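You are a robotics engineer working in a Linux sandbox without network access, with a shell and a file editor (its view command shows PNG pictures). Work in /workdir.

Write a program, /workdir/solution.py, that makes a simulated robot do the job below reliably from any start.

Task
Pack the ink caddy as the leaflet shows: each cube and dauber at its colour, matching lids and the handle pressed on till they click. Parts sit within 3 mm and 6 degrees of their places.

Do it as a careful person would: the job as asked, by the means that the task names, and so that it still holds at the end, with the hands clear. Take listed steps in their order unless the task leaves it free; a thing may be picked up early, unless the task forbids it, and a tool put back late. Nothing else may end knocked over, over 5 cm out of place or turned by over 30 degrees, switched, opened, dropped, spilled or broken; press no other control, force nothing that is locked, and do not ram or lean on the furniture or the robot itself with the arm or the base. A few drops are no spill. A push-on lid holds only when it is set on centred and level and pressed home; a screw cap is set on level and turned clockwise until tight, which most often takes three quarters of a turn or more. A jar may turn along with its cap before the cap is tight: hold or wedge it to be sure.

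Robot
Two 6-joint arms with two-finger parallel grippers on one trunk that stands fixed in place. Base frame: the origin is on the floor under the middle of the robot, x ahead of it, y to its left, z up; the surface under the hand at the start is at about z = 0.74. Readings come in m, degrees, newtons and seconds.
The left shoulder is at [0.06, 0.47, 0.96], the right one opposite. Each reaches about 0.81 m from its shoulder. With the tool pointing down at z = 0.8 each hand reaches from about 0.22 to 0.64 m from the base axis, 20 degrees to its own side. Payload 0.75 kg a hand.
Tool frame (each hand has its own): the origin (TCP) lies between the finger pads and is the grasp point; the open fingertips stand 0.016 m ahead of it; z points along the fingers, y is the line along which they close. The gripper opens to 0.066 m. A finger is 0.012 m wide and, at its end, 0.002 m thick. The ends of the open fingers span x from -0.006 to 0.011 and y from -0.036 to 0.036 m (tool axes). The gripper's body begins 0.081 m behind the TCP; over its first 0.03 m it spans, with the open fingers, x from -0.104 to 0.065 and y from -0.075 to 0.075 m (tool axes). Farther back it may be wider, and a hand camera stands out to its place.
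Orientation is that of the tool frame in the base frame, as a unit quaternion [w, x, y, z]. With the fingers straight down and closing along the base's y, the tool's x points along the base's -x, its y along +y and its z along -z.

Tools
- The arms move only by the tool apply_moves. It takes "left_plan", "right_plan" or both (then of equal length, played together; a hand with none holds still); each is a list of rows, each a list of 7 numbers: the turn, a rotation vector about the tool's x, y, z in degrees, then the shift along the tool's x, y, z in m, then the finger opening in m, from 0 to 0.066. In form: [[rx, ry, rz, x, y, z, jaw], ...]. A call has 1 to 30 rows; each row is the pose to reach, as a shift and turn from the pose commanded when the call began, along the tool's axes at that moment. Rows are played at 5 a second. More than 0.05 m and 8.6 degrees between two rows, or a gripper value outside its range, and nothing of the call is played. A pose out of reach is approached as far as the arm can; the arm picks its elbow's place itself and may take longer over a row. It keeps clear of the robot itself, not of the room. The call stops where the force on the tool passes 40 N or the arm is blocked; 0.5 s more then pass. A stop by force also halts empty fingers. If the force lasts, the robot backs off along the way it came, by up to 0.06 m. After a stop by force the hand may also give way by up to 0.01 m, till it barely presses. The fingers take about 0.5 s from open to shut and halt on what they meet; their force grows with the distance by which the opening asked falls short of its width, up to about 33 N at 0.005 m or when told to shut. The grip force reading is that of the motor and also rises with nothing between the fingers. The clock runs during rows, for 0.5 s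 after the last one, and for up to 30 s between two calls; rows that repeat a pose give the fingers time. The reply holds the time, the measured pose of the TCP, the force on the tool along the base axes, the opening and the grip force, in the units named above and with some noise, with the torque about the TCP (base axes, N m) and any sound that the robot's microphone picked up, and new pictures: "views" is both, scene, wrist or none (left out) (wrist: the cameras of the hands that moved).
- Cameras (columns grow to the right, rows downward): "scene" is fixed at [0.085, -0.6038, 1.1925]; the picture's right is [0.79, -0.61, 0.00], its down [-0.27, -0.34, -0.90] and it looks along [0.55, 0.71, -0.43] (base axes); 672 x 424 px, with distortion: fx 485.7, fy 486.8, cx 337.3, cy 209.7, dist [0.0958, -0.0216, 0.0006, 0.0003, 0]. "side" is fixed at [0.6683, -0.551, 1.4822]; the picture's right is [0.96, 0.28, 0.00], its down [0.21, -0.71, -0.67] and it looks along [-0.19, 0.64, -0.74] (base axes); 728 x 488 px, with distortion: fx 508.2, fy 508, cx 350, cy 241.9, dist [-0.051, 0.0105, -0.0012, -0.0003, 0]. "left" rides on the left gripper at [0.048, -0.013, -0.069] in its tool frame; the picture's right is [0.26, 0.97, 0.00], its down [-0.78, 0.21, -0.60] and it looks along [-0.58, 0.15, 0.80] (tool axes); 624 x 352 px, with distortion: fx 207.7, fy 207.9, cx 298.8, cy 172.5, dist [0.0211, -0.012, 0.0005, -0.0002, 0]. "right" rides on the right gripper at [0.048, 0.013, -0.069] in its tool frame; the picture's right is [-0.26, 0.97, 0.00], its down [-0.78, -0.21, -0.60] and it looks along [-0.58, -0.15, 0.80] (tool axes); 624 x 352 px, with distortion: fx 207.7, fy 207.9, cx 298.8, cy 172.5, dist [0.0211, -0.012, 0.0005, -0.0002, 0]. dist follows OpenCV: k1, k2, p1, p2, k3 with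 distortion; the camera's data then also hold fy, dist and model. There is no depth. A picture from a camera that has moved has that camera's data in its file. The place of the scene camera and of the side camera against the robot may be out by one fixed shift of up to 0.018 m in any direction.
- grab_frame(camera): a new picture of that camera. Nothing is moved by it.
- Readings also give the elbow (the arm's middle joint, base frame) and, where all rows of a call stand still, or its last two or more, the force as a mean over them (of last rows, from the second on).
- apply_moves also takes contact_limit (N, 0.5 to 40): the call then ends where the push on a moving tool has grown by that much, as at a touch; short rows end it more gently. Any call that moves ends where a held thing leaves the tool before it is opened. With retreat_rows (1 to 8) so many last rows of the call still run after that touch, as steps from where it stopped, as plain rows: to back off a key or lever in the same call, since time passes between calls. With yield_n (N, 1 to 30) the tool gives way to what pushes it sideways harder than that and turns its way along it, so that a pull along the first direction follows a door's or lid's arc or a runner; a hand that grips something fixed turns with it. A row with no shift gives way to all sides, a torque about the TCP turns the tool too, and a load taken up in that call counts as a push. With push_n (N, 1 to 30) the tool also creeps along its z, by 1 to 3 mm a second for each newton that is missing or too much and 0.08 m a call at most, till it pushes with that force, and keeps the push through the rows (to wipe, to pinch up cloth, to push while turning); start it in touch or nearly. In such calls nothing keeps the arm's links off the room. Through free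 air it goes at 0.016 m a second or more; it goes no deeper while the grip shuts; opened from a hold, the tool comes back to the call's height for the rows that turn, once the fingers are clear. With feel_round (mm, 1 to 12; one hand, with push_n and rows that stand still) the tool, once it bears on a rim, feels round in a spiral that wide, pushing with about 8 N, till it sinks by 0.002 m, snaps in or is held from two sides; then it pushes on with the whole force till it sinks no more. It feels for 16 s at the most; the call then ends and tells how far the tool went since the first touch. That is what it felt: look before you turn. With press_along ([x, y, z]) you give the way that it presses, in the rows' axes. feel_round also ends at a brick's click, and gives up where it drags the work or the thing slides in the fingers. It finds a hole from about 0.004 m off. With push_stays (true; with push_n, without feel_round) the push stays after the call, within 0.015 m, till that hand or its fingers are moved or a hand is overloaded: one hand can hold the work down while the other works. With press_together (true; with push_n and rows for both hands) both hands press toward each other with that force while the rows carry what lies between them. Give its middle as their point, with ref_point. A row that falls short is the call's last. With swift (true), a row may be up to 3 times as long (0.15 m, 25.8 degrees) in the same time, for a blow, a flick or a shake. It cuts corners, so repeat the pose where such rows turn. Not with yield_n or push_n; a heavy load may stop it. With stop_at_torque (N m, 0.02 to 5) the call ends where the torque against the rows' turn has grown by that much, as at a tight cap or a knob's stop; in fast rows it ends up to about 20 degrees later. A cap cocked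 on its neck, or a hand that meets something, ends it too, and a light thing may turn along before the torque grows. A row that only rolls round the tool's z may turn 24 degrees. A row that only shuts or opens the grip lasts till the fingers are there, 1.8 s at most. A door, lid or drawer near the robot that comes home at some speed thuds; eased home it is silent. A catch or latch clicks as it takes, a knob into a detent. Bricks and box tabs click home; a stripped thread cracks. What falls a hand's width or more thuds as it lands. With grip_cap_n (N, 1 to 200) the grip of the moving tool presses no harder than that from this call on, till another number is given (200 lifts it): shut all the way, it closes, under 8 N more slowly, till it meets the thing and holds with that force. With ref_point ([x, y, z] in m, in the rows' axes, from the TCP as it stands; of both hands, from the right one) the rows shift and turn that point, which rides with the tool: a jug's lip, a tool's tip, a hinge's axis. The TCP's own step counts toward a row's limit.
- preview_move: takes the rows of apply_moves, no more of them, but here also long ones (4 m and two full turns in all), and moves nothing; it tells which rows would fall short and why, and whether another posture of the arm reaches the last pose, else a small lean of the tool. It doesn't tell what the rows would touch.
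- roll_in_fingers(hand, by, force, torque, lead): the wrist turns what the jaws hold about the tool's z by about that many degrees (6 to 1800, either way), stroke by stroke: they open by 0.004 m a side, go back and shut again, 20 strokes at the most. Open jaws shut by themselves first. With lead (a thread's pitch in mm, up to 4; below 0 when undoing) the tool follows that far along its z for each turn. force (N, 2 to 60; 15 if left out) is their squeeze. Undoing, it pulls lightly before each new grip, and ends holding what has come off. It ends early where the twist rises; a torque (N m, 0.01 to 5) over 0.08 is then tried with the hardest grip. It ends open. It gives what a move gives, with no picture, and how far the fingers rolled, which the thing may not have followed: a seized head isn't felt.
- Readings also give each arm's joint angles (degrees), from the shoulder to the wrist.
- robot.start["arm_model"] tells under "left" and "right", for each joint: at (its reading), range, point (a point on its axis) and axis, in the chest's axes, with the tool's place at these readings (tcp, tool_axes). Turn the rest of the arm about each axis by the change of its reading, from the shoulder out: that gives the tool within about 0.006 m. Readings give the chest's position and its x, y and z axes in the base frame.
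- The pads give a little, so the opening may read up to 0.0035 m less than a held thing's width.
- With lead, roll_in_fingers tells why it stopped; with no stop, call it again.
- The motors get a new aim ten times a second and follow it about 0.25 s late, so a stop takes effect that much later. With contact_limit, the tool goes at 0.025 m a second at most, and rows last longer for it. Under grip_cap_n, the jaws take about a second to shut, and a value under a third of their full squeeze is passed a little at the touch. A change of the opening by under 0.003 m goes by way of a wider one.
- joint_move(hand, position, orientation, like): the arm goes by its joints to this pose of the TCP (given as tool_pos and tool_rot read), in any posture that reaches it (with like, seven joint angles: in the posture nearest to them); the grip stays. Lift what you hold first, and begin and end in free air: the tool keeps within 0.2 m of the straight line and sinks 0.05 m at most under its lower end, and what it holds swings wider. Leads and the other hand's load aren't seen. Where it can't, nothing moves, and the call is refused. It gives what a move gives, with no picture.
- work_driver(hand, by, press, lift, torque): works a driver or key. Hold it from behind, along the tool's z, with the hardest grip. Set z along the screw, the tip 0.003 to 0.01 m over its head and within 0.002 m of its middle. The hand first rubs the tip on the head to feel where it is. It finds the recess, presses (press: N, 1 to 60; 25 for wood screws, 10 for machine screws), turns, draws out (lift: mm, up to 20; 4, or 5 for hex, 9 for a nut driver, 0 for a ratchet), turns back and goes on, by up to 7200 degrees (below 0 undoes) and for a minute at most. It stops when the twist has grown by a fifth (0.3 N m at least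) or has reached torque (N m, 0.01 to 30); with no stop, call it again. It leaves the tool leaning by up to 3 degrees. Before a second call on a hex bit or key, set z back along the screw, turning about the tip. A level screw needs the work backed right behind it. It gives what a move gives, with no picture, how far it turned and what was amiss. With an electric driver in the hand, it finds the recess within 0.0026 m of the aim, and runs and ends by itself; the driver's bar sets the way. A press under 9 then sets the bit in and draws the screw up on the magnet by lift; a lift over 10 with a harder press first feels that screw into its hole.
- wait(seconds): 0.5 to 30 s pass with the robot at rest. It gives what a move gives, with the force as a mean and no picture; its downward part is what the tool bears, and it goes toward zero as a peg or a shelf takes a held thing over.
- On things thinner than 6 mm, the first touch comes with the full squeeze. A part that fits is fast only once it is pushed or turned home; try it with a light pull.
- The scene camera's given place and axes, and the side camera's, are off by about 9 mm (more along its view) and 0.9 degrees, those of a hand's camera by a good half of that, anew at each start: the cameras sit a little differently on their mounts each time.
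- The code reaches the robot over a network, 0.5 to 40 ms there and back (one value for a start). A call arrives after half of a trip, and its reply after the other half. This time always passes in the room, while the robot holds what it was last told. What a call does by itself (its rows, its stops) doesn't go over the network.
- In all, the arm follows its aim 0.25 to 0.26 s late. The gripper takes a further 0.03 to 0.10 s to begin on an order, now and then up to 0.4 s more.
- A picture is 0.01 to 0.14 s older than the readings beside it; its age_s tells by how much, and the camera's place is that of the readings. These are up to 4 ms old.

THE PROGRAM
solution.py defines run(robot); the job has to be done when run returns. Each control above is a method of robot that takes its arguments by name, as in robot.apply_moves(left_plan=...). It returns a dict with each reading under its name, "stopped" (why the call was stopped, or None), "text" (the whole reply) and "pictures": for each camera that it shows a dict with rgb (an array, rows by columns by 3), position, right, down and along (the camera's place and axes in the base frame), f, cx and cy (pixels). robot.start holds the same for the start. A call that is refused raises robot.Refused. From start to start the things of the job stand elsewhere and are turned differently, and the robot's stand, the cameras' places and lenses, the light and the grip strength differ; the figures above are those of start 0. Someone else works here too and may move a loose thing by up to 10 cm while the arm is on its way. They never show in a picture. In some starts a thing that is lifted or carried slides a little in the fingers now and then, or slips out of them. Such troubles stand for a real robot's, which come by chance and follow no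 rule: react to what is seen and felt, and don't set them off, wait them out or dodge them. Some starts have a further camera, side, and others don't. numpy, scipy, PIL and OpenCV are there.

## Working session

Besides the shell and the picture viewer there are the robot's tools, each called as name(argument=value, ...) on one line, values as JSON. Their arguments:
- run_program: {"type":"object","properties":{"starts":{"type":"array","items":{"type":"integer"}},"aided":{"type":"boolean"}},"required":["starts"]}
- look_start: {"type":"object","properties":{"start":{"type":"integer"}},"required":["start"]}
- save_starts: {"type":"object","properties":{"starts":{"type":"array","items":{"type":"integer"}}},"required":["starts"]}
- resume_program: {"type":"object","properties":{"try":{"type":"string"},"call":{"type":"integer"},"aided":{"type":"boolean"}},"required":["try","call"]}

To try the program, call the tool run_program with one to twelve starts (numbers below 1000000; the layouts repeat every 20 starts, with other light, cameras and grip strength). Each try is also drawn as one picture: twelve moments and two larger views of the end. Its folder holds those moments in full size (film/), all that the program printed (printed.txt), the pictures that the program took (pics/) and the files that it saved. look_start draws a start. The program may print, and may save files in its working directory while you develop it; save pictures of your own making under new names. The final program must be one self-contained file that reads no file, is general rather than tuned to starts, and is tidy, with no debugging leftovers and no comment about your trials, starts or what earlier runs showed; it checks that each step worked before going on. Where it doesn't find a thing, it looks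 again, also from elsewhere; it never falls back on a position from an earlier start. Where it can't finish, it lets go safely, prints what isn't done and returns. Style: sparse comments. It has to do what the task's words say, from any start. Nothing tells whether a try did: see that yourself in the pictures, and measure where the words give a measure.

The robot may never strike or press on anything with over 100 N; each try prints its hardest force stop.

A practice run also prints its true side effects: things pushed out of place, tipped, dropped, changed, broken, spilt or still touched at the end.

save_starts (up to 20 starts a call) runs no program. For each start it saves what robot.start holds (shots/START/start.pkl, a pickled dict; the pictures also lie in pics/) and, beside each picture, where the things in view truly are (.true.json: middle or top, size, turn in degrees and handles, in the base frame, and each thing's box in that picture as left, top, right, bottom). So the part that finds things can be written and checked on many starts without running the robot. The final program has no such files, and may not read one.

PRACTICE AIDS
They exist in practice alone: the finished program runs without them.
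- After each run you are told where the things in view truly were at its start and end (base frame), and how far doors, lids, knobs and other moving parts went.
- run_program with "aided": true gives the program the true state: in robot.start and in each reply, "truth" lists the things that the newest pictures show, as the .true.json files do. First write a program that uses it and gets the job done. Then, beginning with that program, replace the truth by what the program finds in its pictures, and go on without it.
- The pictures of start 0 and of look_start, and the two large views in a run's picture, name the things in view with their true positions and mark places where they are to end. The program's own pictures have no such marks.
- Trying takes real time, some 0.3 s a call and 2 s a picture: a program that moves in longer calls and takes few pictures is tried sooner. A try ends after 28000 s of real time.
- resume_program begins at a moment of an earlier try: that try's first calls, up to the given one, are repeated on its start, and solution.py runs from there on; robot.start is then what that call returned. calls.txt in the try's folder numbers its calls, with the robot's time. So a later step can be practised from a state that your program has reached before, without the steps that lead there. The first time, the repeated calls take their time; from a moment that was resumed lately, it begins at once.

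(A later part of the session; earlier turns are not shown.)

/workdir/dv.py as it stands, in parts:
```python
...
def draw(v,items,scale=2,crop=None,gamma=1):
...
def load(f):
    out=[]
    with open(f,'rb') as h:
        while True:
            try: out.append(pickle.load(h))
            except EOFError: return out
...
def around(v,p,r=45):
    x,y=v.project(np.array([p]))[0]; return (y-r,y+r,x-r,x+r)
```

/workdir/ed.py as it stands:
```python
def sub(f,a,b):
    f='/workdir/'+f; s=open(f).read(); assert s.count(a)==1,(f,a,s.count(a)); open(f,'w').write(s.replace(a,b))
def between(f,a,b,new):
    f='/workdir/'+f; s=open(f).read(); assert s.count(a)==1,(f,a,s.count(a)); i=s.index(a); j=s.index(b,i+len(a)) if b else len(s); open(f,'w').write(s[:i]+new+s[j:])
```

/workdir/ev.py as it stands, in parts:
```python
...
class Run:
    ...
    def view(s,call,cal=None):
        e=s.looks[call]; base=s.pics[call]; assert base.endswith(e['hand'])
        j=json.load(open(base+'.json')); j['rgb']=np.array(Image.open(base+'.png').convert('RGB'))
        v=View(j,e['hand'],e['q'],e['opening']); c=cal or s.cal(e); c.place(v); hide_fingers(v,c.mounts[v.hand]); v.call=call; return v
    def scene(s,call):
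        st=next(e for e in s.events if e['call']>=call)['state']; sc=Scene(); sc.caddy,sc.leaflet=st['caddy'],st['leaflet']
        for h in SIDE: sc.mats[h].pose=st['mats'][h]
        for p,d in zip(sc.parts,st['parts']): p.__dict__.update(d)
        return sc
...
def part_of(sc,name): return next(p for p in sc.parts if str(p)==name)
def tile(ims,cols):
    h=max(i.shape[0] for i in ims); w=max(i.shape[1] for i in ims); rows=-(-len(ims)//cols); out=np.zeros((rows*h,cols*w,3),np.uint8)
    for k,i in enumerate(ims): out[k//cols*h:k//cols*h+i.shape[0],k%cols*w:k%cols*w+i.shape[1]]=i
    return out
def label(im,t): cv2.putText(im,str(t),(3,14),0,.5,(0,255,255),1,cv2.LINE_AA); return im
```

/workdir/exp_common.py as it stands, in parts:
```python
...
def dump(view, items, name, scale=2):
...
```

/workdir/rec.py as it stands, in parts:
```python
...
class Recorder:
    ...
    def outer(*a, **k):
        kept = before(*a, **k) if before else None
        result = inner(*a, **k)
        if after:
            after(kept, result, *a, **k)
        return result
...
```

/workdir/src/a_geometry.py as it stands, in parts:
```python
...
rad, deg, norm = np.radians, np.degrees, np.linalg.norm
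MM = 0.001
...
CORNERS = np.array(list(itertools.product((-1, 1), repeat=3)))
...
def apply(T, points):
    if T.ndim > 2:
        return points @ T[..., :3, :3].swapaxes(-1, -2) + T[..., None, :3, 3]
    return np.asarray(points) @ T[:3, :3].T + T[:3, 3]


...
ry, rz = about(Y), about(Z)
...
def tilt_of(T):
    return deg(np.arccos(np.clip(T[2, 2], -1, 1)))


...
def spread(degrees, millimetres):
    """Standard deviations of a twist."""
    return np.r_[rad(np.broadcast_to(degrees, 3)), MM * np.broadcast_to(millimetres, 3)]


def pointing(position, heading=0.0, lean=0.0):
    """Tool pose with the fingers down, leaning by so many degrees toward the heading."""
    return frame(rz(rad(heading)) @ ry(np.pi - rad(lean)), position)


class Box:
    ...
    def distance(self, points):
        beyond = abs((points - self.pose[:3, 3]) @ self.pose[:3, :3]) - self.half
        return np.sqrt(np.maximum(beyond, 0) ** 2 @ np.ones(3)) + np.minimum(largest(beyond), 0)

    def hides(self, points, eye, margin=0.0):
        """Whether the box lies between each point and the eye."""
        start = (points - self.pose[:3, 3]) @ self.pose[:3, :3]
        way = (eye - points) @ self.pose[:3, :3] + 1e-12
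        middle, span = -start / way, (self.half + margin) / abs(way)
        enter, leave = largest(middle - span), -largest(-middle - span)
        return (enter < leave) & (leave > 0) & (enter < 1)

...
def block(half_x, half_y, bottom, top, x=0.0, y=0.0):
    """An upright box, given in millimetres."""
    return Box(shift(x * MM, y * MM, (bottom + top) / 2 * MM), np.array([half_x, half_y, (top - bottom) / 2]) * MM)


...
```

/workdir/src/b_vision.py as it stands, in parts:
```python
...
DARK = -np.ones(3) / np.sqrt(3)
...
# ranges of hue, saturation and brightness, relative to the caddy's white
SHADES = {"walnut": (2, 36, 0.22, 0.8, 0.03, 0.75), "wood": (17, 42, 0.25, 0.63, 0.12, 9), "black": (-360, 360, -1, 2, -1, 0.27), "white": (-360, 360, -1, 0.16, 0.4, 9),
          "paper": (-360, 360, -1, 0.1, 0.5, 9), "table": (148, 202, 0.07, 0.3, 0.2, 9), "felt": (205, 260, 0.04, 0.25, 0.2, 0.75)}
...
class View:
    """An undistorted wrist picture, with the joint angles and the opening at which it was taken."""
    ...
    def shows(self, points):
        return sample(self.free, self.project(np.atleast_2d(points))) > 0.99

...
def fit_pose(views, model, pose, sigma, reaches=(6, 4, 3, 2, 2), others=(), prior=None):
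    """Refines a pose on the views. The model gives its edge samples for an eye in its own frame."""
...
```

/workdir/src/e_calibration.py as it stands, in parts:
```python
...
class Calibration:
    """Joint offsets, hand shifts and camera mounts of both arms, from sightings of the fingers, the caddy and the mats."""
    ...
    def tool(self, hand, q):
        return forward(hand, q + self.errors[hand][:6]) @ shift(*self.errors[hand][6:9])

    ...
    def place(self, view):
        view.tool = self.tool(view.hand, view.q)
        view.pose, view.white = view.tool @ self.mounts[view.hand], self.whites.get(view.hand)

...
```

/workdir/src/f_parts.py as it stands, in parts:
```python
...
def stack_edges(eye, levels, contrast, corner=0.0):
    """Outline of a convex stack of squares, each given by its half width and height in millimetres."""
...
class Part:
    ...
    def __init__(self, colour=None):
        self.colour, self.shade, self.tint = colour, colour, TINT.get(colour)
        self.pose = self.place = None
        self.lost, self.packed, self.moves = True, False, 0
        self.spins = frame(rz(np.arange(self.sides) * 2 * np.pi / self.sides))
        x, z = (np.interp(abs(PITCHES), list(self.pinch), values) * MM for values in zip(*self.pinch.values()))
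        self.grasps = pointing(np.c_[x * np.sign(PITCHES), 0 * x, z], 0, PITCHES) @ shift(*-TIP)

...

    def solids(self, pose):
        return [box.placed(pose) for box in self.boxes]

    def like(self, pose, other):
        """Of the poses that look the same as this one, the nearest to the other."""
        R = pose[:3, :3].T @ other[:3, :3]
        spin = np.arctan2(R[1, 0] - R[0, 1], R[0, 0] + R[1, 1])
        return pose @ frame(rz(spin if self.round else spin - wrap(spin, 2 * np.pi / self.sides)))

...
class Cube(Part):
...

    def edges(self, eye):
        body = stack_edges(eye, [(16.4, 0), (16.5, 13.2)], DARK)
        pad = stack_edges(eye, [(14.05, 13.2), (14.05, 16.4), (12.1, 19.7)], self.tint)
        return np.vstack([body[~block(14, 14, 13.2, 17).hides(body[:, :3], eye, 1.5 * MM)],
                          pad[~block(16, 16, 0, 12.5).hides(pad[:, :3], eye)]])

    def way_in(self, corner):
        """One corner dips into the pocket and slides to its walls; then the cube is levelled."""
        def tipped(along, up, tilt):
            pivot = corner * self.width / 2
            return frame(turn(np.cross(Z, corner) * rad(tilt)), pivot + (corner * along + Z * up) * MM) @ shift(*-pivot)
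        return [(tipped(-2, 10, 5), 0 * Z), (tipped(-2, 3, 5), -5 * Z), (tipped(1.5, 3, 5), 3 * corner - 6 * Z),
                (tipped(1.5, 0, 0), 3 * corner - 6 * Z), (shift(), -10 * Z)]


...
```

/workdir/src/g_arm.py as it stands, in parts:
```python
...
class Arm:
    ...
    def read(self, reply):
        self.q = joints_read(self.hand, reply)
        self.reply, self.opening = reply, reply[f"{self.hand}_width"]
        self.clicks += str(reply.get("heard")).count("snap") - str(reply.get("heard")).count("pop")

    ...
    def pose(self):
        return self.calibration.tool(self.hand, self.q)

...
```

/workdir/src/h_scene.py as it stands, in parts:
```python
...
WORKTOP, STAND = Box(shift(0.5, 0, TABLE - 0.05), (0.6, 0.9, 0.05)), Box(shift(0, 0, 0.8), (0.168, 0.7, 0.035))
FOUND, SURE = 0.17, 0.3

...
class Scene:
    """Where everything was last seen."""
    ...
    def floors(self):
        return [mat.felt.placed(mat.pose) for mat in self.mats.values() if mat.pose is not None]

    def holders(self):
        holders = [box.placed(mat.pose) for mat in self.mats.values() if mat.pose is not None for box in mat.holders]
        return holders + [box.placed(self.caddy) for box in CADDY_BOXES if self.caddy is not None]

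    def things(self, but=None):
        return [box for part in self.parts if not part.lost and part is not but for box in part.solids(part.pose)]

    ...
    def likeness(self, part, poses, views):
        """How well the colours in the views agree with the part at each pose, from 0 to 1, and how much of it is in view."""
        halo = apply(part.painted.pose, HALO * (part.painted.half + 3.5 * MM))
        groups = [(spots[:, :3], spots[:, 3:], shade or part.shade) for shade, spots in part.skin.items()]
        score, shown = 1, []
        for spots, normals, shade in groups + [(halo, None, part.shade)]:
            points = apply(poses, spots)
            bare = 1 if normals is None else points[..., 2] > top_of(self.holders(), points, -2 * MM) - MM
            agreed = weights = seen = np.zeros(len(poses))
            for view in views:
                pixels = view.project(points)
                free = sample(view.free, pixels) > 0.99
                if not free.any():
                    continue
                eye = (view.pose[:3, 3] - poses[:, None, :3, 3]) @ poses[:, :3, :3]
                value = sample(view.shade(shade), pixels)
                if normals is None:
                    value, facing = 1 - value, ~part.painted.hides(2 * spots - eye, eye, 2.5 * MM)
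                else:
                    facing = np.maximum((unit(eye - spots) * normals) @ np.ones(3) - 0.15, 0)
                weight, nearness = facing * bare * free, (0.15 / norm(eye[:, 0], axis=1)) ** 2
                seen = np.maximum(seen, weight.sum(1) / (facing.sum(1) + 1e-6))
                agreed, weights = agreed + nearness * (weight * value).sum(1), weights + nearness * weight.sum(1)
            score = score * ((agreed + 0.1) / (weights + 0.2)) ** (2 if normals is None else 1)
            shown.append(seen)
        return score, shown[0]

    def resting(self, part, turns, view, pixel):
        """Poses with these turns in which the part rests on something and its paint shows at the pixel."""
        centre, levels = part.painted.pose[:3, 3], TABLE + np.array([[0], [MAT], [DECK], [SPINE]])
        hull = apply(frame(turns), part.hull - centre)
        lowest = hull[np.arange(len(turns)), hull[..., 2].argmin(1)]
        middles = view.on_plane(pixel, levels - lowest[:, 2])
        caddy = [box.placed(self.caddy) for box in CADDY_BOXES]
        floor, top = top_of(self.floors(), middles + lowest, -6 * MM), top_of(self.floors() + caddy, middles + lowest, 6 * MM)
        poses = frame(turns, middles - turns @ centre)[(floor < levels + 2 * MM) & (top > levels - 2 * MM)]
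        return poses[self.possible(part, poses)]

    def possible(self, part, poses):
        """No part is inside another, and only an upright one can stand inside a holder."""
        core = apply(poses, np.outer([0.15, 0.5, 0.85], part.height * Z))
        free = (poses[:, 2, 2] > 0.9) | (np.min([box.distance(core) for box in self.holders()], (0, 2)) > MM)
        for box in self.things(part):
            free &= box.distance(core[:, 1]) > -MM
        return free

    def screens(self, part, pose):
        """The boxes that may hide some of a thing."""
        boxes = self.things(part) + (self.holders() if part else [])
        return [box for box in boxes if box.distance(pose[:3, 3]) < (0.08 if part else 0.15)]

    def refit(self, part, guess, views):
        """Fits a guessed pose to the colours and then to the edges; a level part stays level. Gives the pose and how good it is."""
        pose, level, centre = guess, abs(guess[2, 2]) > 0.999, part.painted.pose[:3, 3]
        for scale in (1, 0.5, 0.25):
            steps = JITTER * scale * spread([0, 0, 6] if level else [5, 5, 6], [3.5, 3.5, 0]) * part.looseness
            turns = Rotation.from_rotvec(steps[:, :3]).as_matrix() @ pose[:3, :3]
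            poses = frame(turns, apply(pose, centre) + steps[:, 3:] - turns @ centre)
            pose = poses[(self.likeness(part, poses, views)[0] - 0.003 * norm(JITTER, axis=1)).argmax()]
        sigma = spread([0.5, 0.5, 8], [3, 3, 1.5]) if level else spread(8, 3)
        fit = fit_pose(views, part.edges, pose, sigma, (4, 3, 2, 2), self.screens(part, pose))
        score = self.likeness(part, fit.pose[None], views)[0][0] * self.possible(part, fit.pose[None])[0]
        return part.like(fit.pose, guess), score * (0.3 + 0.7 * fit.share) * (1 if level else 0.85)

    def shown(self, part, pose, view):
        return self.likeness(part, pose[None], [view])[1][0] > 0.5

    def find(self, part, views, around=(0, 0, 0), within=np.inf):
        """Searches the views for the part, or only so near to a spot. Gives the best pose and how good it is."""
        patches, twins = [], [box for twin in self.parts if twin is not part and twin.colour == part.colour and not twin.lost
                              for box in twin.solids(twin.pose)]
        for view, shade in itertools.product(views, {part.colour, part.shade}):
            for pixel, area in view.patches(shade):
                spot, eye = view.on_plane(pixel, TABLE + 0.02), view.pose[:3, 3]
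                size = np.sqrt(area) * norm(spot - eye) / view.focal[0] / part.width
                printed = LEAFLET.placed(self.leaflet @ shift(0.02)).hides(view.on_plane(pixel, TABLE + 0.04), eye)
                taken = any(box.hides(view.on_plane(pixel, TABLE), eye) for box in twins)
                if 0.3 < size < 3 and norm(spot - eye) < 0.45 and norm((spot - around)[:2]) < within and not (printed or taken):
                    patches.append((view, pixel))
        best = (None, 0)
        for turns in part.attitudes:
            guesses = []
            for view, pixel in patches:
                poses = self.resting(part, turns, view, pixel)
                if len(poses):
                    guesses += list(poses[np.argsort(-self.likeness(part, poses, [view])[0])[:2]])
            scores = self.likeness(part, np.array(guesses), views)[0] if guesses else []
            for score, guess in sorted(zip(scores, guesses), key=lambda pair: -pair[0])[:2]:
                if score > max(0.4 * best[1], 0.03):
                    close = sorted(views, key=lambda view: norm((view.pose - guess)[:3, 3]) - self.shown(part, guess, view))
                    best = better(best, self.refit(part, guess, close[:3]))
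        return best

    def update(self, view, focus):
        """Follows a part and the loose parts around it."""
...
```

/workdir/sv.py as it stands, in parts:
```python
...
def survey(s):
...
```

```bash
cd /workdir; sed -n '45,51p;64,75p' runs/022_start35/log.txt | cut -c1-125 | sed 's/  */ /g'; python - <<'EOF'
from ev import *
r=Run('022_start35'); ims=[]
cs=[c for c in r.looks if 69<=c<=104]
print([(c,r.looks[c]['by']) for c in cs])
for c in [cs[0],cs[1],cs[-2]]:
    v=r.view(c); sc=r.scene(c+1); items=[(caddy_edges,sc.caddy)]
    a=r.looks[c]['state']['arms']['left']
    if a['load']: items.append((part_of(sc,a['load']).edges,v.tool@a['hold']))
    ims.append(label(draw(v,items,1.5,None,.8),c))
r=Run('022_start23')
v=r.view(428); sc=r.scene(428); p=part_of(sc,'blue dauber'); ims.append(label(draw(v,[(p.edges,p.pose)],1.5,None,.8),428))
cv2.imwrite('v/a.png',tile(ims,2))
EOF
```

```text
 71 180.8 41 fit follow_caddy 0.89 68 [-0.2 0.9 0.7][ 0.1 0.1 -0.1]
 71 180.8 41 fit check_hold 0.62 24 [ 0.3 -0.1 -0.4][-0.1 -0.5 -0. ]
 73 183.2 42 settled [0. 0.3 0.7]
 74 185.0 42 work [ 0.6 -0.2 1.3][-4.6 -4.7 0.1] [-0.1, 2.4, 1.6]
 75 188.4 42 work [-4.8 5.5 -1.4][1.1 1.2 0.7] [-9.1, 12.9, 17.8]
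 79 193.7 42 fit follow_caddy 0.39 40 [-0.1 2.7 -1.6][-0.3 0.8 1.4]
 79 193.7 42 SETBACK the caddy is not where it was
 101 245.2 46 fit follow_caddy 0.91 68 [0.1 0.9 0.5][0.2 0.1 0. ]
 101 245.2 46 fit check_hold 0.30 11 [ 0.6 -0.1 0.4][-0. 0. 0.2]
 102 246.7 46 settled [-0.2 -0.2 1.5]
 103 248.6 46 work [ 2.1 -1.7 7.3][-4.7 -5.1 -0.4] [-5.2, 6.5, 10.6]
 104 252.1 47 work [2.7 1.6 4.8][0.3 0.1 0.5] [-1.8, 4.5, 20.0]
 107 255.0 47 fit follow_caddy 0.91 72 [-0. -0.1 0.4][ 0.1 0. -0. ]
 107 255.0 47 fit check_hold 0.19 7 [-1.2 -0.3 -0.1][ 0.1 -0.8 0.7]
 108 256.5 47 settled [0.2 0.2 0.4]
 109 258.2 47 work [ 1.1 -0. 5.9][-4.8 -5. -0.3] [0.1, 0.7, 12.5]
 110 261.6 47 work [0.6 6. 4.5][0.7 0.1 0.3] [-6.0, 11.2, 21.7]
 113 264.3 47 fit follow_caddy 0.92 71 [-0.1 0.1 0.5][0.1 0. 0. ]
 113 264.3 47 fit check_hold 0.13 5 [-1. -0.2 -0. ][ 0.2 -0.8 0.4]
[(71, 'insert'), (79, 'transfer'), (83, 'behold'), (85, 'behold'), (88, 'behold'), (90, 'behold'), (93, 'pick'), (95, 'pick'), (101, 'insert')]
```

View /workdir/v/a.png

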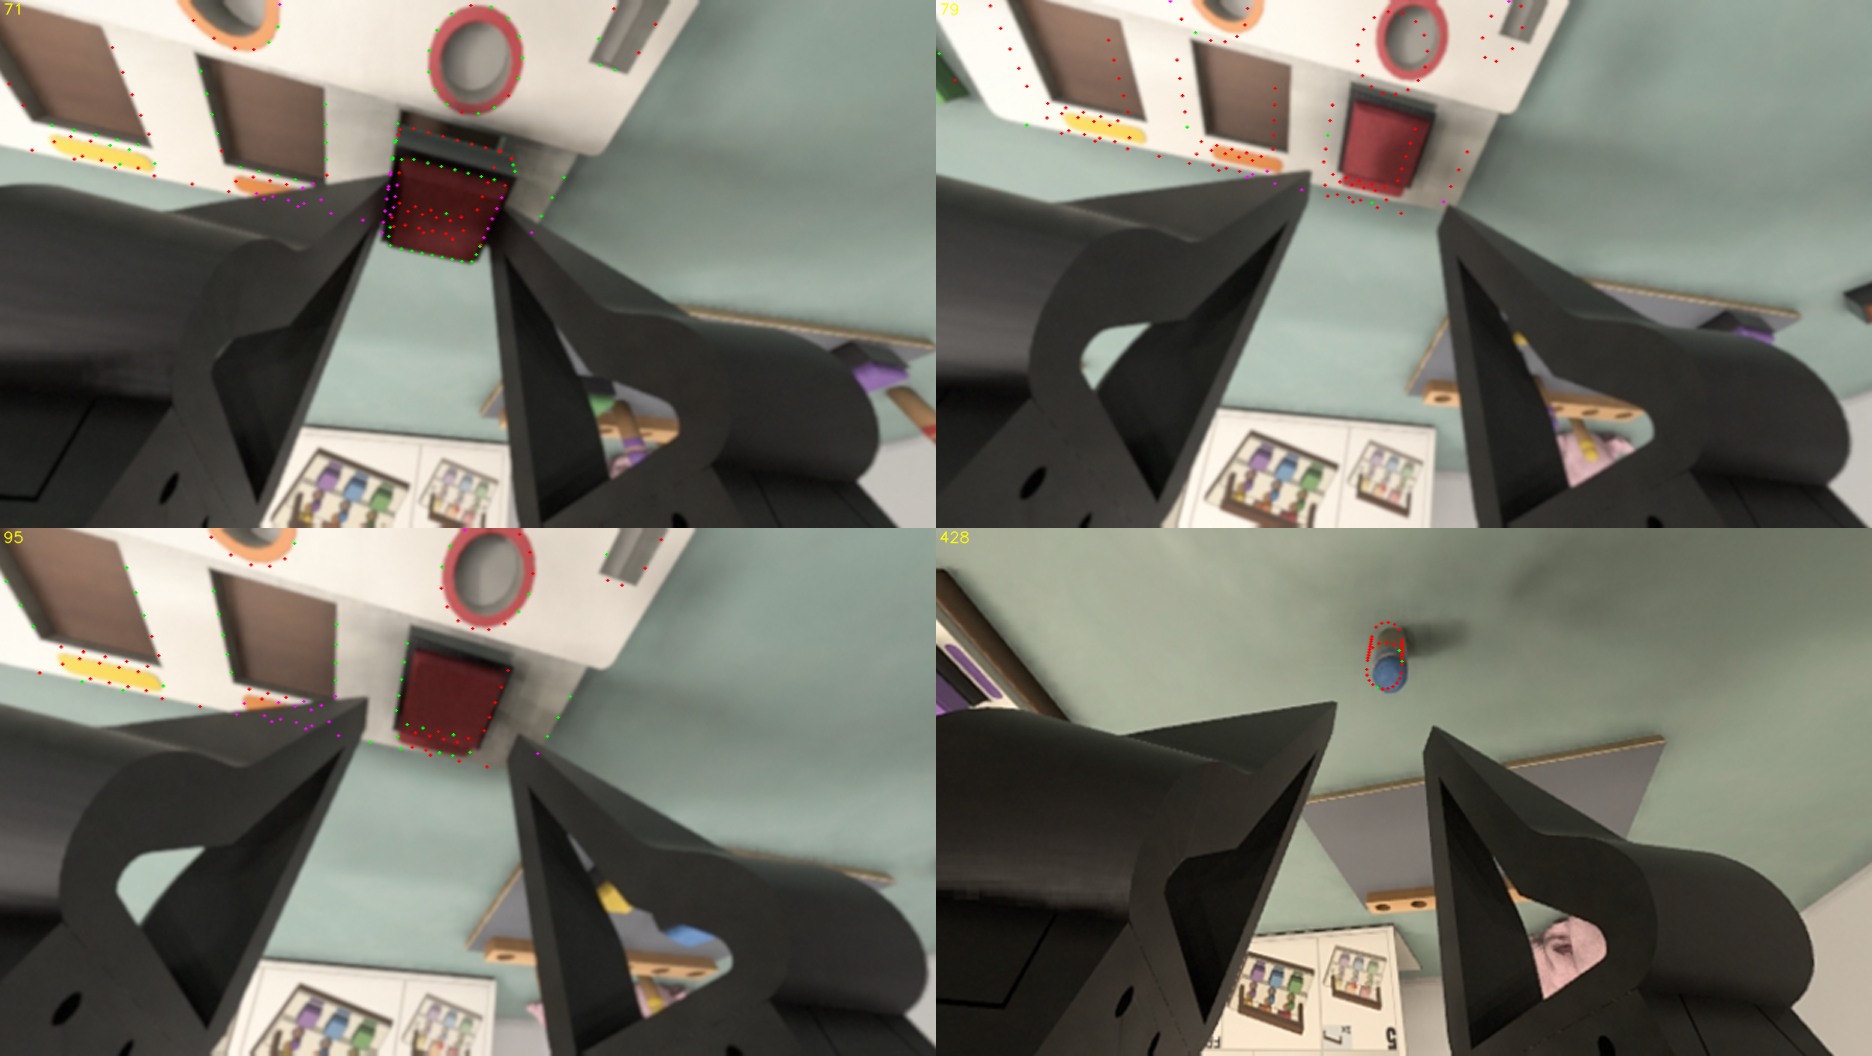

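```bash
cd /workdir; cat sv.py w4.py | head -80; python - <<'EOF'
import json,glob,collections
t=collections.defaultdict(list)
for s in range(20):
    seen={}
    for f in glob.glob(f'/workdir/shots/{s}/pics/*.true.json'):
        j=json.load(open(f)); 
        for th in (j if isinstance(j,list) else j.get('things',[])): seen[th['name']]=th
    for n,th in seen.items():
        k=n.split()[-1]
        if 'tilt' in th: t[k].append(th['tilt'])
for k,v in t.items(): print(k,sorted(collections.Counter(v).items()))
EOF
```

```text
exec(open('/workdir/dv.py').read())
def survey(s):
    import glob
    d=sorted(glob.glob(f'/workdir/runs/0[12][09]_start{s}'))[-1]
    c,caddy,vs=pickle.load(open(d+'/survey.pkl','rb'))
    cal=Calibration(); cal.__dict__.update(c)
    views=[]
    pics=[r['pictures'][o['camera']] for n,o,r in load(d+'/calls.pkl') if n=='grab_frame']
    for x,p in zip(vs,pics):
        v=View(p,x['hand'],x['q'],x['opening']); v.pose,v.tool=x['pose'],x['tool']; hide_fingers(v,cal.mounts[v.hand]); views.append(v)
    calls=load(d+'/calls.pkl')
    tr={}
    for n,o,r in calls:
        if isinstance(r,dict):
            for t in r.get('truth',[]) or []: tr[t['name']]=t
    return cal,caddy,views,tr,calls
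def raw(v): return np.clip(v.rgb,0,255).astype(np.uint8)[:,:,::-1].copy()
def tile(ims,cols):
    h=max(i.shape[0] for i in ims); w=max(i.shape[1] for i in ims)
    rows=(len(ims)+cols-1)//cols
    out=np.zeros((rows*h,cols*w,3),np.uint8)
    for k,i in enumerate(ims): out[k//cols*h:k//cols*h+i.shape[0],k%cols*w:k%cols*w+i.shape[1]]=i
    return out
def white_points():
    return np.array([[u*MM,s*v*MM,DECK] for u in(-88,-28,28,88) for v in (45,60,72) for s in (1,-1)]+[[u*MM,0,SPINE] for u in (-72,-28,28,72)])
def whites(views,caddy):
    W={}
    for h in SIDE:
        cs=[]
        for v in [v for v in views if v.hand==h][:2]:
            P=apply(caddy,white_points()); c=sample(v.rgb,v.project(P))[v.shows(P)]; cs.append(c)
        c=np.vstack(cs); lum=np.median(c.mean(1)); c=c[np.argsort(c.max(1))[:max(8,(c.max(1)<245).sum())]]
        W[h]=np.median(c/c.mean(1,keepdims=True),0)*lum
    return W
def hsv(v,W): return cv2.cvtColor((v.rgb/W[v.hand]).astype(np.float32),cv2.COLOR_RGB2HSV)
def world(s,recal=True):
    old,caddy,views,tr,calls=survey(s)
    cal=Calibration(); cal.errors={h:np.r_[old.offsets[h],np.zeros(9)] for h in SIDE}; cal.mounts,cal.fingers=old.mounts,old.fingers
    for v in views: v.shades={}
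    for k in (0,1,5,6):
        f=fit_pose([views[k]],caddy_edges,caddy,spread(3,10),(4,3,2,2))
        if deg(views[k].q[2])>21: cal.add_sighting('caddy',views[k],f)
        cal.whites[views[k].hand]=caddy_white(views[k],f.pose)
    for v in views: cal.place(v)
    sc=Scene(); sc.caddy=caddy
    sc.slots=read_slots([views[k] for k in (0,1,5,6)],caddy); sc.leaflet=seek_leaflet(views)
    for h,mat in sc.mats.items():
        mat.pose=seek_mat(views,h)
        for v in views:
            f=fit_pose([v],mat.edges,mat.pose,spread(1,6),(10,8,6,4,3,2,2))
            if f.share>.6 and f.count>40 and deg(v.q[2])>21: cal.add_sighting(h,v,f)
    cal.solve()
    for v in views: cal.place(v)
    sc.caddy=cal.pose_of('caddy')
    for h,mat in sc.mats.items(): mat.pose=cal.pose_of(h)
    return cal,sc,views,tr
def cached(s):
    old,caddy,views,tr,calls=survey(s)
    c,caddy,slots,leaf,mats,poses=pickle.load(open(f'/workdir/v/world{s}.pkl','rb'))
    cal=Calibration(); cal.__dict__.update(c); sc=Scene(); sc.caddy,sc.slots,sc.leaflet=caddy,slots,leaf
    for h in mats: sc.mats[h].pose=mats[h]
    for p,T in zip(sc.parts,poses): p.pose=T
    for v in views: v.shades={}; cal.place(v)
    return cal,sc,views,tr
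# offline planner test on the surveys
exec(open('sv.py').read())
def world2(s):
    old,caddy,views,tr,calls=survey(s)
    cal=Calibration(); cal.errors={h:np.r_[old.offsets[h],np.zeros(9)] for h in SIDE}; cal.mounts,cal.fingers=old.mounts,old.fingers
    for k in (0,1,5,6):
        f=fit_pose([views[k]],caddy_edges,caddy,spread(3,10),(4,3,2,2))
        if deg(views[k].q[2])>21: cal.add_sighting('caddy',views[k],f)
        cal.whites[views[k].hand]=caddy_white(views[k],f.pose)
    for v in views: cal.place(v)
    sc=Scene(); sc.caddy=caddy
    sc.assign(read_slots([views[k] for k in (0,1,5,6)],caddy)); sc.leaflet=seek_leaflet(views)
    for h,mat in sc.mats.items():
        mat.pose=seek_mat(views,h)
        for v in views:
            f=fit_pose([v],mat.edges,mat.pose,spread(1,6),(10,8,6,4,3,2,2))
caddy [(0, 20)]
cube [(0, 102), (14, 1), (15, 1), (16, 2), (18, 3), (19, 1), (20, 1), (21, 3), (22, 1), (23, 2), (25, 1), (26, 2)]
dauber [(0, 102), (66, 1), (76, 1), (90, 16)]
lid [(0, 49), (14, 1), (15, 2), (17, 1), (18, 1), (19, 1), (20, 1), (21, 3), (23, 1)]
```

```bash
cd /workdir; sed -n 16,40p w4.py; head -12 w5.py
```

```text
            f=fit_pose([v],mat.edges,mat.pose,spread(1,6),(10,8,6,4,3,2,2))
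            if f.share>.6 and f.count>40 and deg(v.q[2])>21: cal.add_sighting(h,v,f)
    cal.solve()
    for v in views: cal.place(v)
    sc.caddy=cal.pose_of('caddy')
    for h,mat in sc.mats.items(): mat.pose=cal.pose_of(h)
    sc.handle.pose, sc.handle.lost = sc.mats["right"].pose @ frame(rz(np.pi / 2), (67.8 * MM, 0, MAT)), False
    out=[]
    for p in sc.parts[:-1]:
        pose,score=sc.find(p,views)
        if score>FOUND: p.pose,p.lost=pose,False
        else: out.append(f'{p} {score:.2f}')
    print(s,out)
    pickle.dump((cal.__dict__,sc.caddy,sc.leaflet,{h:m.pose for h,m in sc.mats.items()},[(p.pose,p.place,p.lost) for p in sc.parts]),open(f'v/w2_{s}.pkl','wb'))
for s in map(int,sys.argv[1:]): world2(s)
exec(open('sv.py').read())
def w2(s):
    c,caddy,leaf,mats,parts=pickle.load(open(f'v/w2_{s}.pkl','rb'))
    cal=Calibration(); cal.__dict__.update(c); sc=Scene(); sc.caddy,sc.leaflet=caddy,leaf
    for h in mats: sc.mats[h].pose=mats[h]
    for p,(a,b,c) in zip(sc.parts,parts): p.pose,p.place,p.lost=a,b,c
    return cal,sc
lean = lambda T: deg(np.arctan2(-T[2, 0], -T[2, 2]))
if __name__=='__main__':
 for s in map(int,sys.argv[1:]):
    cal,sc=w2(s); pl=Planner(sc,cal); t0=time.time(); out=[]
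    for it in range(4):
```

```bash
cd /workdir; mkdir -p bench; cat > mkbench.py <<'EOF'
# mkbench.py SRC...  (SRC = old survey number or run folder) -> bench/SRC.pkl
exec(open('sv.py').read())
from ev import Run
def compact(v): return dict(v.__dict__,rgb=np.uint8(np.clip(v.rgb+.5,0,255)),free=np.uint8(v.free),shades={})
def state(sc): return (sc.caddy,sc.leaflet,{h:m.pose for h,m in sc.mats.items()},[(p.pose,p.place,p.lost,p.packed) for p in sc.parts])
def offsets(sc,tr):
    e=[(p.middle,p.middle-tr[str(p)]['centre']) for p in sc.parts if not p.lost and not p.packed and str(p) in tr]
    return [(m,d) for m,d in e if norm(d)<.015]
def items(sc,v,tr,offs,only=None):
    out=[]
    for p in sc.parts[:-1]:
        t=tr.get(str(p))
        if t is None or p.packed or (only and str(p)!=only): continue
        near=sorted(offs,key=lambda o:norm(o[0]-t['centre']))[:5]
        c=np.array(t['centre'])+np.median([d for _,d in near],0)
        if norm(c-v.pose[:3,3])<.235 and v.shows(c+CORNERS*.014).all() and not any(b.hides(c[None]+.005*Z,v.pose[:3,3])[0] for b in sc.things(p)+sc.holders()):
            out.append((str(p),c,t['tilt'],t['yaw']))
    return out
for s in sys.argv[1:]:
    data=[]
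    if s.isdigit():
        old,caddy,views,tr,calls=survey(int(s)); tr={k.replace('ink ',''):t for k,t in tr.items()}
        c,caddy,leaf,mats,parts=pickle.load(open(f'v/w2_{s}.pkl','rb'))
        cal=Calibration(); cal.__dict__.update(c); sc=Scene(); sc.caddy,sc.leaflet=caddy,leaf
        for h in mats: sc.mats[h].pose=mats[h]
        for p,(a,b,c) in zip(sc.parts,parts): p.pose,p.place,p.lost=a,b,c
        offs=offsets(sc,tr)
        for k,v in enumerate(views):
            cal.place(v); it=items(sc,v,tr,offs)
            if it and deg(v.q[2])>21: data.append((k,compact(v),state(sc),it))
    else:
        r=Run(s); adv=[e for e in r.events if e['kind']=='advance']; offs=offsets(r.scene(adv[0]['call']+1),{k:t for e in r.events[::-1] for k,t in e['truth'].items()})
        count={}
        for c,e in r.looks.items():
            if e['by']=='pick':
                sc=r.scene(c); v=r.view(c); name=[a['part'] for a in adv if a['call']<=c][-1]; it=items(sc,v,e['truth'],offs,name)
                key=it and (name,tuple(np.round(it[0][1],2))); count[str(key)]=count.get(str(key),0)+1
                if it and count[str(key)]<=5 and sc.holders()[-2].distance(it[0][1])>.02: data.append((c,compact(v),state(sc),it))
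    pickle.dump(data,open(f'bench/{s}.pkl','wb')); print(s,len(data),sum(len(d[3]) for d in data),end='; ')
EOF
cat > bench.py <<'EOF'
from ev import *
import multiprocessing as mp, collections
def unpack(d):
    k,vd,(caddy,leaf,mats,parts),it=d; v=View.__new__(View); v.__dict__.update(vd,rgb=np.float32(vd['rgb']),free=np.float32(vd['free']),shades={})
    sc=Scene(); sc.caddy,sc.leaflet=caddy,leaf
    for h in mats: sc.mats[h].pose=mats[h]
    for p,x in zip(sc.parts,parts): p.pose,p.place,p.lost,p.packed=x
    return k,v,sc,it
def item(src,k): return unpack(next(d for d in pickle.load(open(f'bench/{src}.pkl','rb')) if d[0]==k))
def one(args):
    src,kinds,every=args; out=[]; n=0
    for d in pickle.load(open(f'bench/{src}.pkl','rb')):
        k,v,sc,it=unpack(d)
        for name,c,tilt,yaw in it:
            if name.split()[1] not in kinds: continue
            n+=1
            if src.isdigit() and n%every and not (tilt>5 and n%((every+2)//3)==0): continue
            p=part_of(sc,name); t0=time.process_time(); pose,score=sc.find(p,[v],c,.06); dt=time.process_time()-t0
            e=None if pose is None else (apply(pose,p.height/2*Z)-c)*1e3
            out.append(dict(src=src,k=k,name=name,c=c,tilt=tilt,pose=pose,score=score,e=e,dt=dt,ok=pose is not None and norm(e[:2])<6 and abs(e[2])<4.5 and abs(tilt_of(pose)-tilt)<8))
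    return out
def report(res):
    g=collections.defaultdict(list)
    for r in res: g[r['name'].split()[1],r['tilt']>5,not r['src'].isdigit()].append(r)
    for key,rs in sorted(g.items()):
        s=np.array([r['score'] for r in rs]); ok=np.array([r['ok'] for r in rs]); te=[tilt_of(r['pose'])-r['tilt'] for r in rs if r['ok']]
        print(key,len(rs),'good',(ok&(s>FOUND)).sum(),'weak',(ok&(s<=FOUND)).sum(),'WRONG',(~ok&(s>FOUND)).sum(),'none',(~ok&(s<=FOUND)).sum(),'score',np.percentile(s[ok],[5,50]) if ok.any() else '',f'tilt err {np.mean(te):.1f}+-{np.std(te):.1f}',f"{np.mean([r['dt'] for r in rs]):.2f}s")
def sheet(rs,f='v/a.png',n=40):
    ims=[]
    for r in rs[:n]:
        k,v,sc,it=item(r['src'],r['k']); p=part_of(sc,r['name']); rr=.036*208/norm(r['c']-v.pose[:3,3])
        im=draw(v,[(p.edges,r['pose'])] if r['pose'] is not None else [],110/rr,around(v,r['c'],rr),.8)
        label(im,f"{r['src'][-2:]}/{r['k']} {r['score']:.2f} {r['tilt']}/{'-' if r['pose'] is None else round(tilt_of(r['pose']))}"); ims.append(im)
    cv2.imwrite(f,tile(ims,8))
if __name__=='__main__':
    kinds=sys.argv[1].split(','); every=int(sys.argv[2]); srcs=[os.path.basename(f)[:-4] for f in sorted(glob.glob('bench/*.pkl'))]
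    with mp.Pool(2) as pool: res=sum(pool.map(one,[(s,kinds,every) for s in srcs],1),[])
    pickle.dump(res,open('v/bench.pkl','wb')); report(res); bad=[r for r in res if not r['ok'] or r['score']<=FOUND]
    if bad: sheet(bad[::max(1,len(bad)//32)],n=32)
EOF
export OMP_NUM_THREADS=1; (python mkbench.py $(seq 20 30) 022_start20 & python mkbench.py $(seq 31 39) 022_start23 022_start35; wait); echo; time python bench.py cube,lid,dauber 4
```

```text
20 2 3; 21 1 2; 22 3 5; 23 1 2; 24 2 2; 25 4 5; 26 2 3; 27 2 2; 28 2 3; 29 3 6; 30 2 3; 022_start20 24 24; 31 2 2; 32 1 3; 33 3 3; 34 2 2; 35 0 0; 36 1 1; 37 1 2; 38 1 2; 39 2 4; 022_start23 28 28; 022_start35 18 18; 
('cube', False, True) 45 good 39 weak 0 WRONG 6 none 0 score [0.55 0.75] tilt err 0.1+-0.0 0.34s
('cube', True, False) 1 good 1 weak 0 WRONG 0 none 0 score [0.46 0.46] tilt err 4.8+-0.0 0.38s
('cube', True, True) 8 good 3 weak 0 WRONG 5 none 0 score [0.52 0.55] tilt err 0.5+-0.4 0.36s
('dauber', False, False) 4 good 2 weak 0 WRONG 2 none 0 score [0.35 0.36] tilt err 0.0+-0.0 0.26s
('dauber', False, True) 10 good 5 weak 5 WRONG 0 none 0 score [0.13 0.29] tilt err 0.1+-0.0 0.18s
('dauber', True, True) 1 good 1 weak 0 WRONG 0 none 0 score [0.68 0.68] tilt err 2.9+-0.0 0.28s
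('lid', False, True) 4 good 4 weak 0 WRONG 0 none 0 score [0.79 0.94] tilt err 0.0+-0.0 0.32s
('lid', True, True) 2 good 2 weak 0 WRONG 0 none 0 score [0.67 0.72] tilt err 3.7+-3.8 0.31s
real	0m18.169s
user	0m26.521s
sys	0m1.438s
```

```bash
cd /workdir; sed -i 's/<.235 and/<.30 and/' mkbench.py; export OMP_NUM_THREADS=1; (python mkbench.py $(seq 20 29)  & python mkbench.py $(seq 30 39); wait); echo; time python bench.py cube,lid,dauber 2
```

```text
30 7 16; 31 11 19; 32 8 18; 33 8 15; 34 8 19; 35 6 16; 36 8 13; 37 8 18; 38 8 19; 39 6 19; 20 10 20; 21 6 17; 22 7 21; 23 8 19; 24 6 16; 25 8 21; 26 7 19; 27 8 18; 28 8 19; 29 7 18; 
('cube', False, False) 43 good 33 weak 0 WRONG 10 none 0 score [0.56 0.65] tilt err 0.0+-0.0 0.29s
('cube', False, True) 45 good 39 weak 0 WRONG 6 none 0 score [0.55 0.75] tilt err 0.1+-0.0 0.34s
('cube', True, False) 17 good 10 weak 0 WRONG 7 none 0 score [0.31 0.55] tilt err 0.4+-3.4 0.30s
('cube', True, True) 8 good 3 weak 0 WRONG 5 none 0 score [0.52 0.55] tilt err 0.5+-0.4 0.35s
('dauber', False, False) 79 good 65 weak 1 WRONG 13 none 0 score [0.22 0.4 ] tilt err 0.0+-0.0 0.24s
('dauber', False, True) 10 good 5 weak 5 WRONG 0 none 0 score [0.13 0.29] tilt err 0.1+-0.0 0.14s
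('dauber', True, False) 25 good 18 weak 0 WRONG 7 none 0 score [0.45 0.55] tilt err 4.1+-2.1 0.28s
('dauber', True, True) 1 good 1 weak 0 WRONG 0 none 0 score [0.68 0.68] tilt err 2.9+-0.0 0.23s
('lid', False, False) 23 good 22 weak 0 WRONG 1 none 0 score [0.65 0.77] tilt err 0.0+-0.0 0.31s
('lid', False, True) 4 good 4 weak 0 WRONG 0 none 0 score [0.79 0.94] tilt err 0.0+-0.0 0.33s
('lid', True, False) 11 good 8 weak 0 WRONG 3 none 0 score [0.58 0.67] tilt err 0.4+-1.4 0.33s
('lid', True, True) 2 good 2 weak 0 WRONG 0 none 0 score [0.67 0.72] tilt err 3.7+-3.8 0.29s
real	0m43.630s
user	1m19.335s
sys	0m2.859s
```

View /workdir/v/a.png

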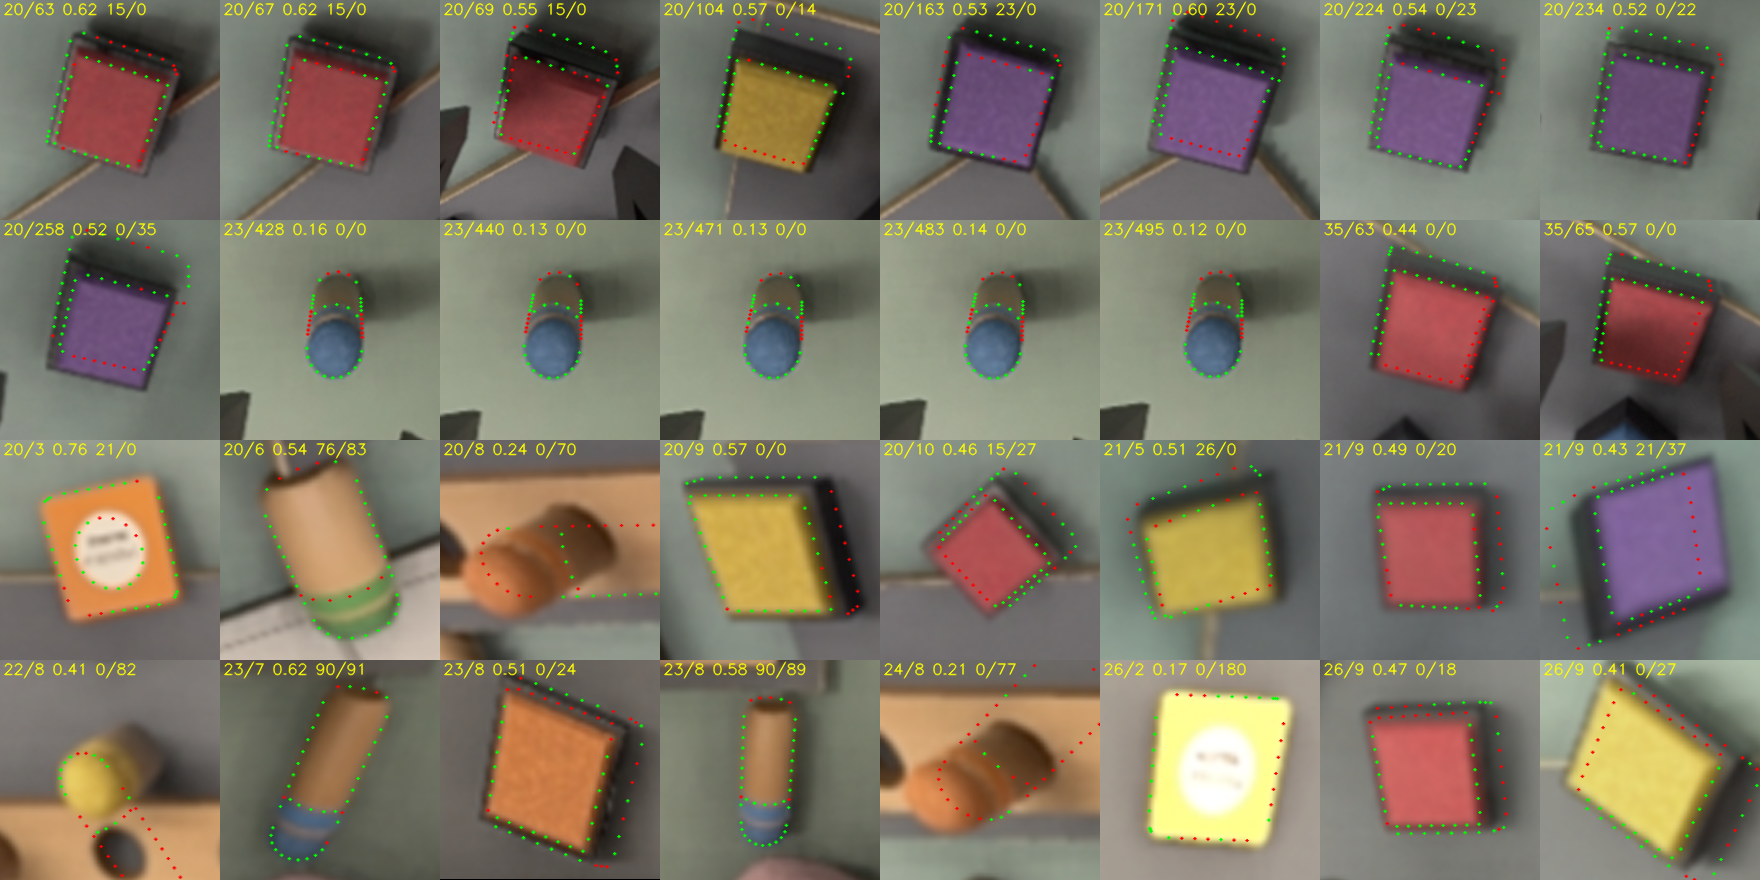

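```bash
cd /workdir; cp -r src src_ctx5; python - <<'EOF'
from ed import *
sub('src/f_parts.py','''    def solids(self, pose):''','''    def bright_edges(self, eye):
        """The edges that no shadow can imitate."""
        return self.edges(eye)

    def fit(self, views, pose, sigma, screens=()):
        rough = fit_pose(views, self.bright_edges, pose, sigma, (6, 4, 3, 2), screens)
        return fit_pose(views, self.edges, rough.pose, sigma, (2, 2), screens, prior=pose)

    def solids(self, pose):''')
between('src/f_parts.py','''    def edges(self, eye):
        body = stack_edges''','    def way_in','''    def bright_edges(self, eye):
        pad = stack_edges(eye, [(14.05, 13.2), (14.05, 16.4), (12.1, 19.7)], self.tint)
        return pad[~block(16, 16, 0, 12.5).hides(pad[:, :3], eye)]

    def edges(self, eye):
        body = stack_edges(eye, [(16.4, 0), (16.5, 13.2)], DARK)
        return np.vstack([body[~block(14, 14, 13.2, 17).hides(body[:, :3], eye, 1.5 * MM)], self.bright_edges(eye)])

''')
sub('src/f_parts.py','''        self.grasps = pointing(''','''        self.crust = np.vstack([self.hull, *((a + b) / 2 for a, b in itertools.combinations(self.hull, 2))])
        self.grasps = pointing(''')
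between('src/h_scene.py','    def possible(','    def screens','''    def unrest(self, part, poses):
        """How far the part would be from resting at each pose: sunk into something, or unsupported on one side."""
        points = apply(poses, part.crust)
        aside = (points - apply(poses, [part.height / 2 * Z]))[..., :2] @ WAYS.T > -MM
        upright = poses[:, 2, 2, None] > 0.99
        clear = np.min([box.distance(points) for box in [WORKTOP, *self.floors()]], 0)
        for box in self.holders():
            clear = np.minimum(clear, np.where(upright, abs(box.distance(points)), box.distance(points)))
        for box in self.things(part):
            if box.distance(poses[:, :3, 3]).min() < 0.05:
                clear = np.minimum(clear, box.distance(points))
        return np.where(aside, clear[..., None], 1).min(1).max(1) - clear.min(1)

    def possible(self, part, poses):
        """No part is inside another, and only an upright one can stand inside a holder."""
        core = apply(poses, np.outer([0.15, 0.5, 0.85], part.height * Z))
        free = (poses[:, 2, 2] > 0.9) | (np.min([box.distance(core) for box in self.holders()], (0, 2)) > MM)
        for box in self.things(part):
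            free &= box.distance(core[:, 1]) > -MM
        return free * (0.5 + 0.5 / (1 + (self.unrest(part, poses) / (3 * MM)) ** 4))

''')
sub('src/h_scene.py','FOUND, SURE','WAYS = rz(rad(range(0, 360, 45)))[:, :2, 0]\nFOUND, SURE')
sub('src/h_scene.py','''        return poses[self.possible(part, poses)]''','''        return poses''')
sub('src/h_scene.py','''guesses += list(poses[np.argsort(-self.likeness(part, poses, [view])[0])[:2]])
            scores = self.likeness(part, np.array(guesses), views)[0] if guesses else []
            for score, guess in sorted(zip(scores, guesses), key=lambda pair: -pair[0])[:2]:''','''guesses += list(poses[np.argsort(-self.merit(part, poses, [view]))[:3]])
            scores = self.merit(part, np.array(guesses), views) if guesses else []
            for score, guess in sorted(zip(scores, guesses), key=lambda pair: -pair[0])[:3]:''')
sub('src/h_scene.py','''    def screens(''','''    def merit(self, part, poses, views):
        return self.likeness(part, poses, views)[0] * self.possible(part, poses)

    def screens(''')
between('src/h_scene.py','        sigma = spread([0.5, 0.5, 8]','    def shown','''        fit = part.fit(views, pose, spread([0.5, 0.5, 8], [3, 3, 1.5]) if level else spread(12, 3), self.screens(part, pose))
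        return part.like(fit.pose, guess), self.merit(part, fit.pose[None], views)[0] * fit.share * (1 if level else 0.9)

''')
sub('src/h_scene.py','''** (2 if normals is None else 1)''','''** (2 if normals is None else 1 if shade == part.shade else 0.5)''')
sub('src/b_vision.py','''"wood": (17, 42, 0.25, 0.63, 0.12, 9), "black": (-360, 360, -1, 2, -1, 0.27)''','''"wood": (17, 52, 0.22, 0.63, 0.08, 9), "black": (-360, 360, -1, 2, -1, 0.38)''')
EOF
export OMP_NUM_THREADS=1; time python bench.py cube,lid,dauber 2
```

```text
('cube', False, False) 43 good 42 weak 0 WRONG 1 none 0 score [0.55 0.68] tilt err 0.1+-0.3 0.58s
('cube', False, True) 45 good 45 weak 0 WRONG 0 none 0 score [0.58 0.79] tilt err 0.1+-0.2 0.62s
('cube', True, False) 17 good 16 weak 0 WRONG 1 none 0 score [0.34 0.52] tilt err -0.3+-3.0 0.57s
('cube', True, True) 8 good 3 weak 0 WRONG 5 none 0 score [0.43 0.48] tilt err 2.3+-3.2 0.60s
('dauber', False, False) 79 good 69 weak 0 WRONG 7 none 3 score [0.25 0.4 ] tilt err 0.0+-0.0 0.44s
('dauber', False, True) 10 good 10 weak 0 WRONG 0 none 0 score [0.26 0.36] tilt err 0.1+-0.0 0.37s
('dauber', True, False) 25 good 14 weak 0 WRONG 11 none 0 score [0.46 0.53] tilt err 3.0+-1.6 0.42s
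('dauber', True, True) 1 good 0 weak 0 WRONG 1 none 0 score  tilt err nan+-nan 0.38s
('lid', False, False) 23 good 21 weak 0 WRONG 2 none 0 score [0.65 0.74] tilt err 0.0+-0.0 0.57s
('lid', False, True) 4 good 4 weak 0 WRONG 0 none 0 score [0.86 0.94] tilt err 0.0+-0.0 0.67s
('lid', True, False) 11 good 11 weak 0 WRONG 0 none 0 score [0.53 0.67] tilt err 0.6+-1.9 0.53s
('lid', True, True) 2 good 2 weak 0 WRONG 0 none 0 score [0.57 0.61] tilt err 3.9+-4.0 0.47s
numpy/_core/fromnumeric.py:3860: RuntimeWarning: Mean of empty slice.
  return _methods._mean(a, axis=axis, dtype=dtype,
numpy/_core/_methods.py:144: RuntimeWarning: invalid value encountered in scalar divide
  ret = ret.dtype.type(ret / rcount)
numpy/_core/_methods.py:222: RuntimeWarning: Degrees of freedom <= 0 for slice
  ret = _var(a, axis=axis, dtype=dtype, out=out, ddof=ddof,
numpy/_core/_methods.py:180: RuntimeWarning: invalid value encountered in divide
  arrmean = um.true_divide(arrmean, div, out=arrmean,
numpy/_core/_methods.py:214: RuntimeWarning: invalid value encountered in scalar divide
  ret = ret.dtype.type(ret / rcount)

real	1m20.829s
user	2m27.382s
sys	0m3.136s
```

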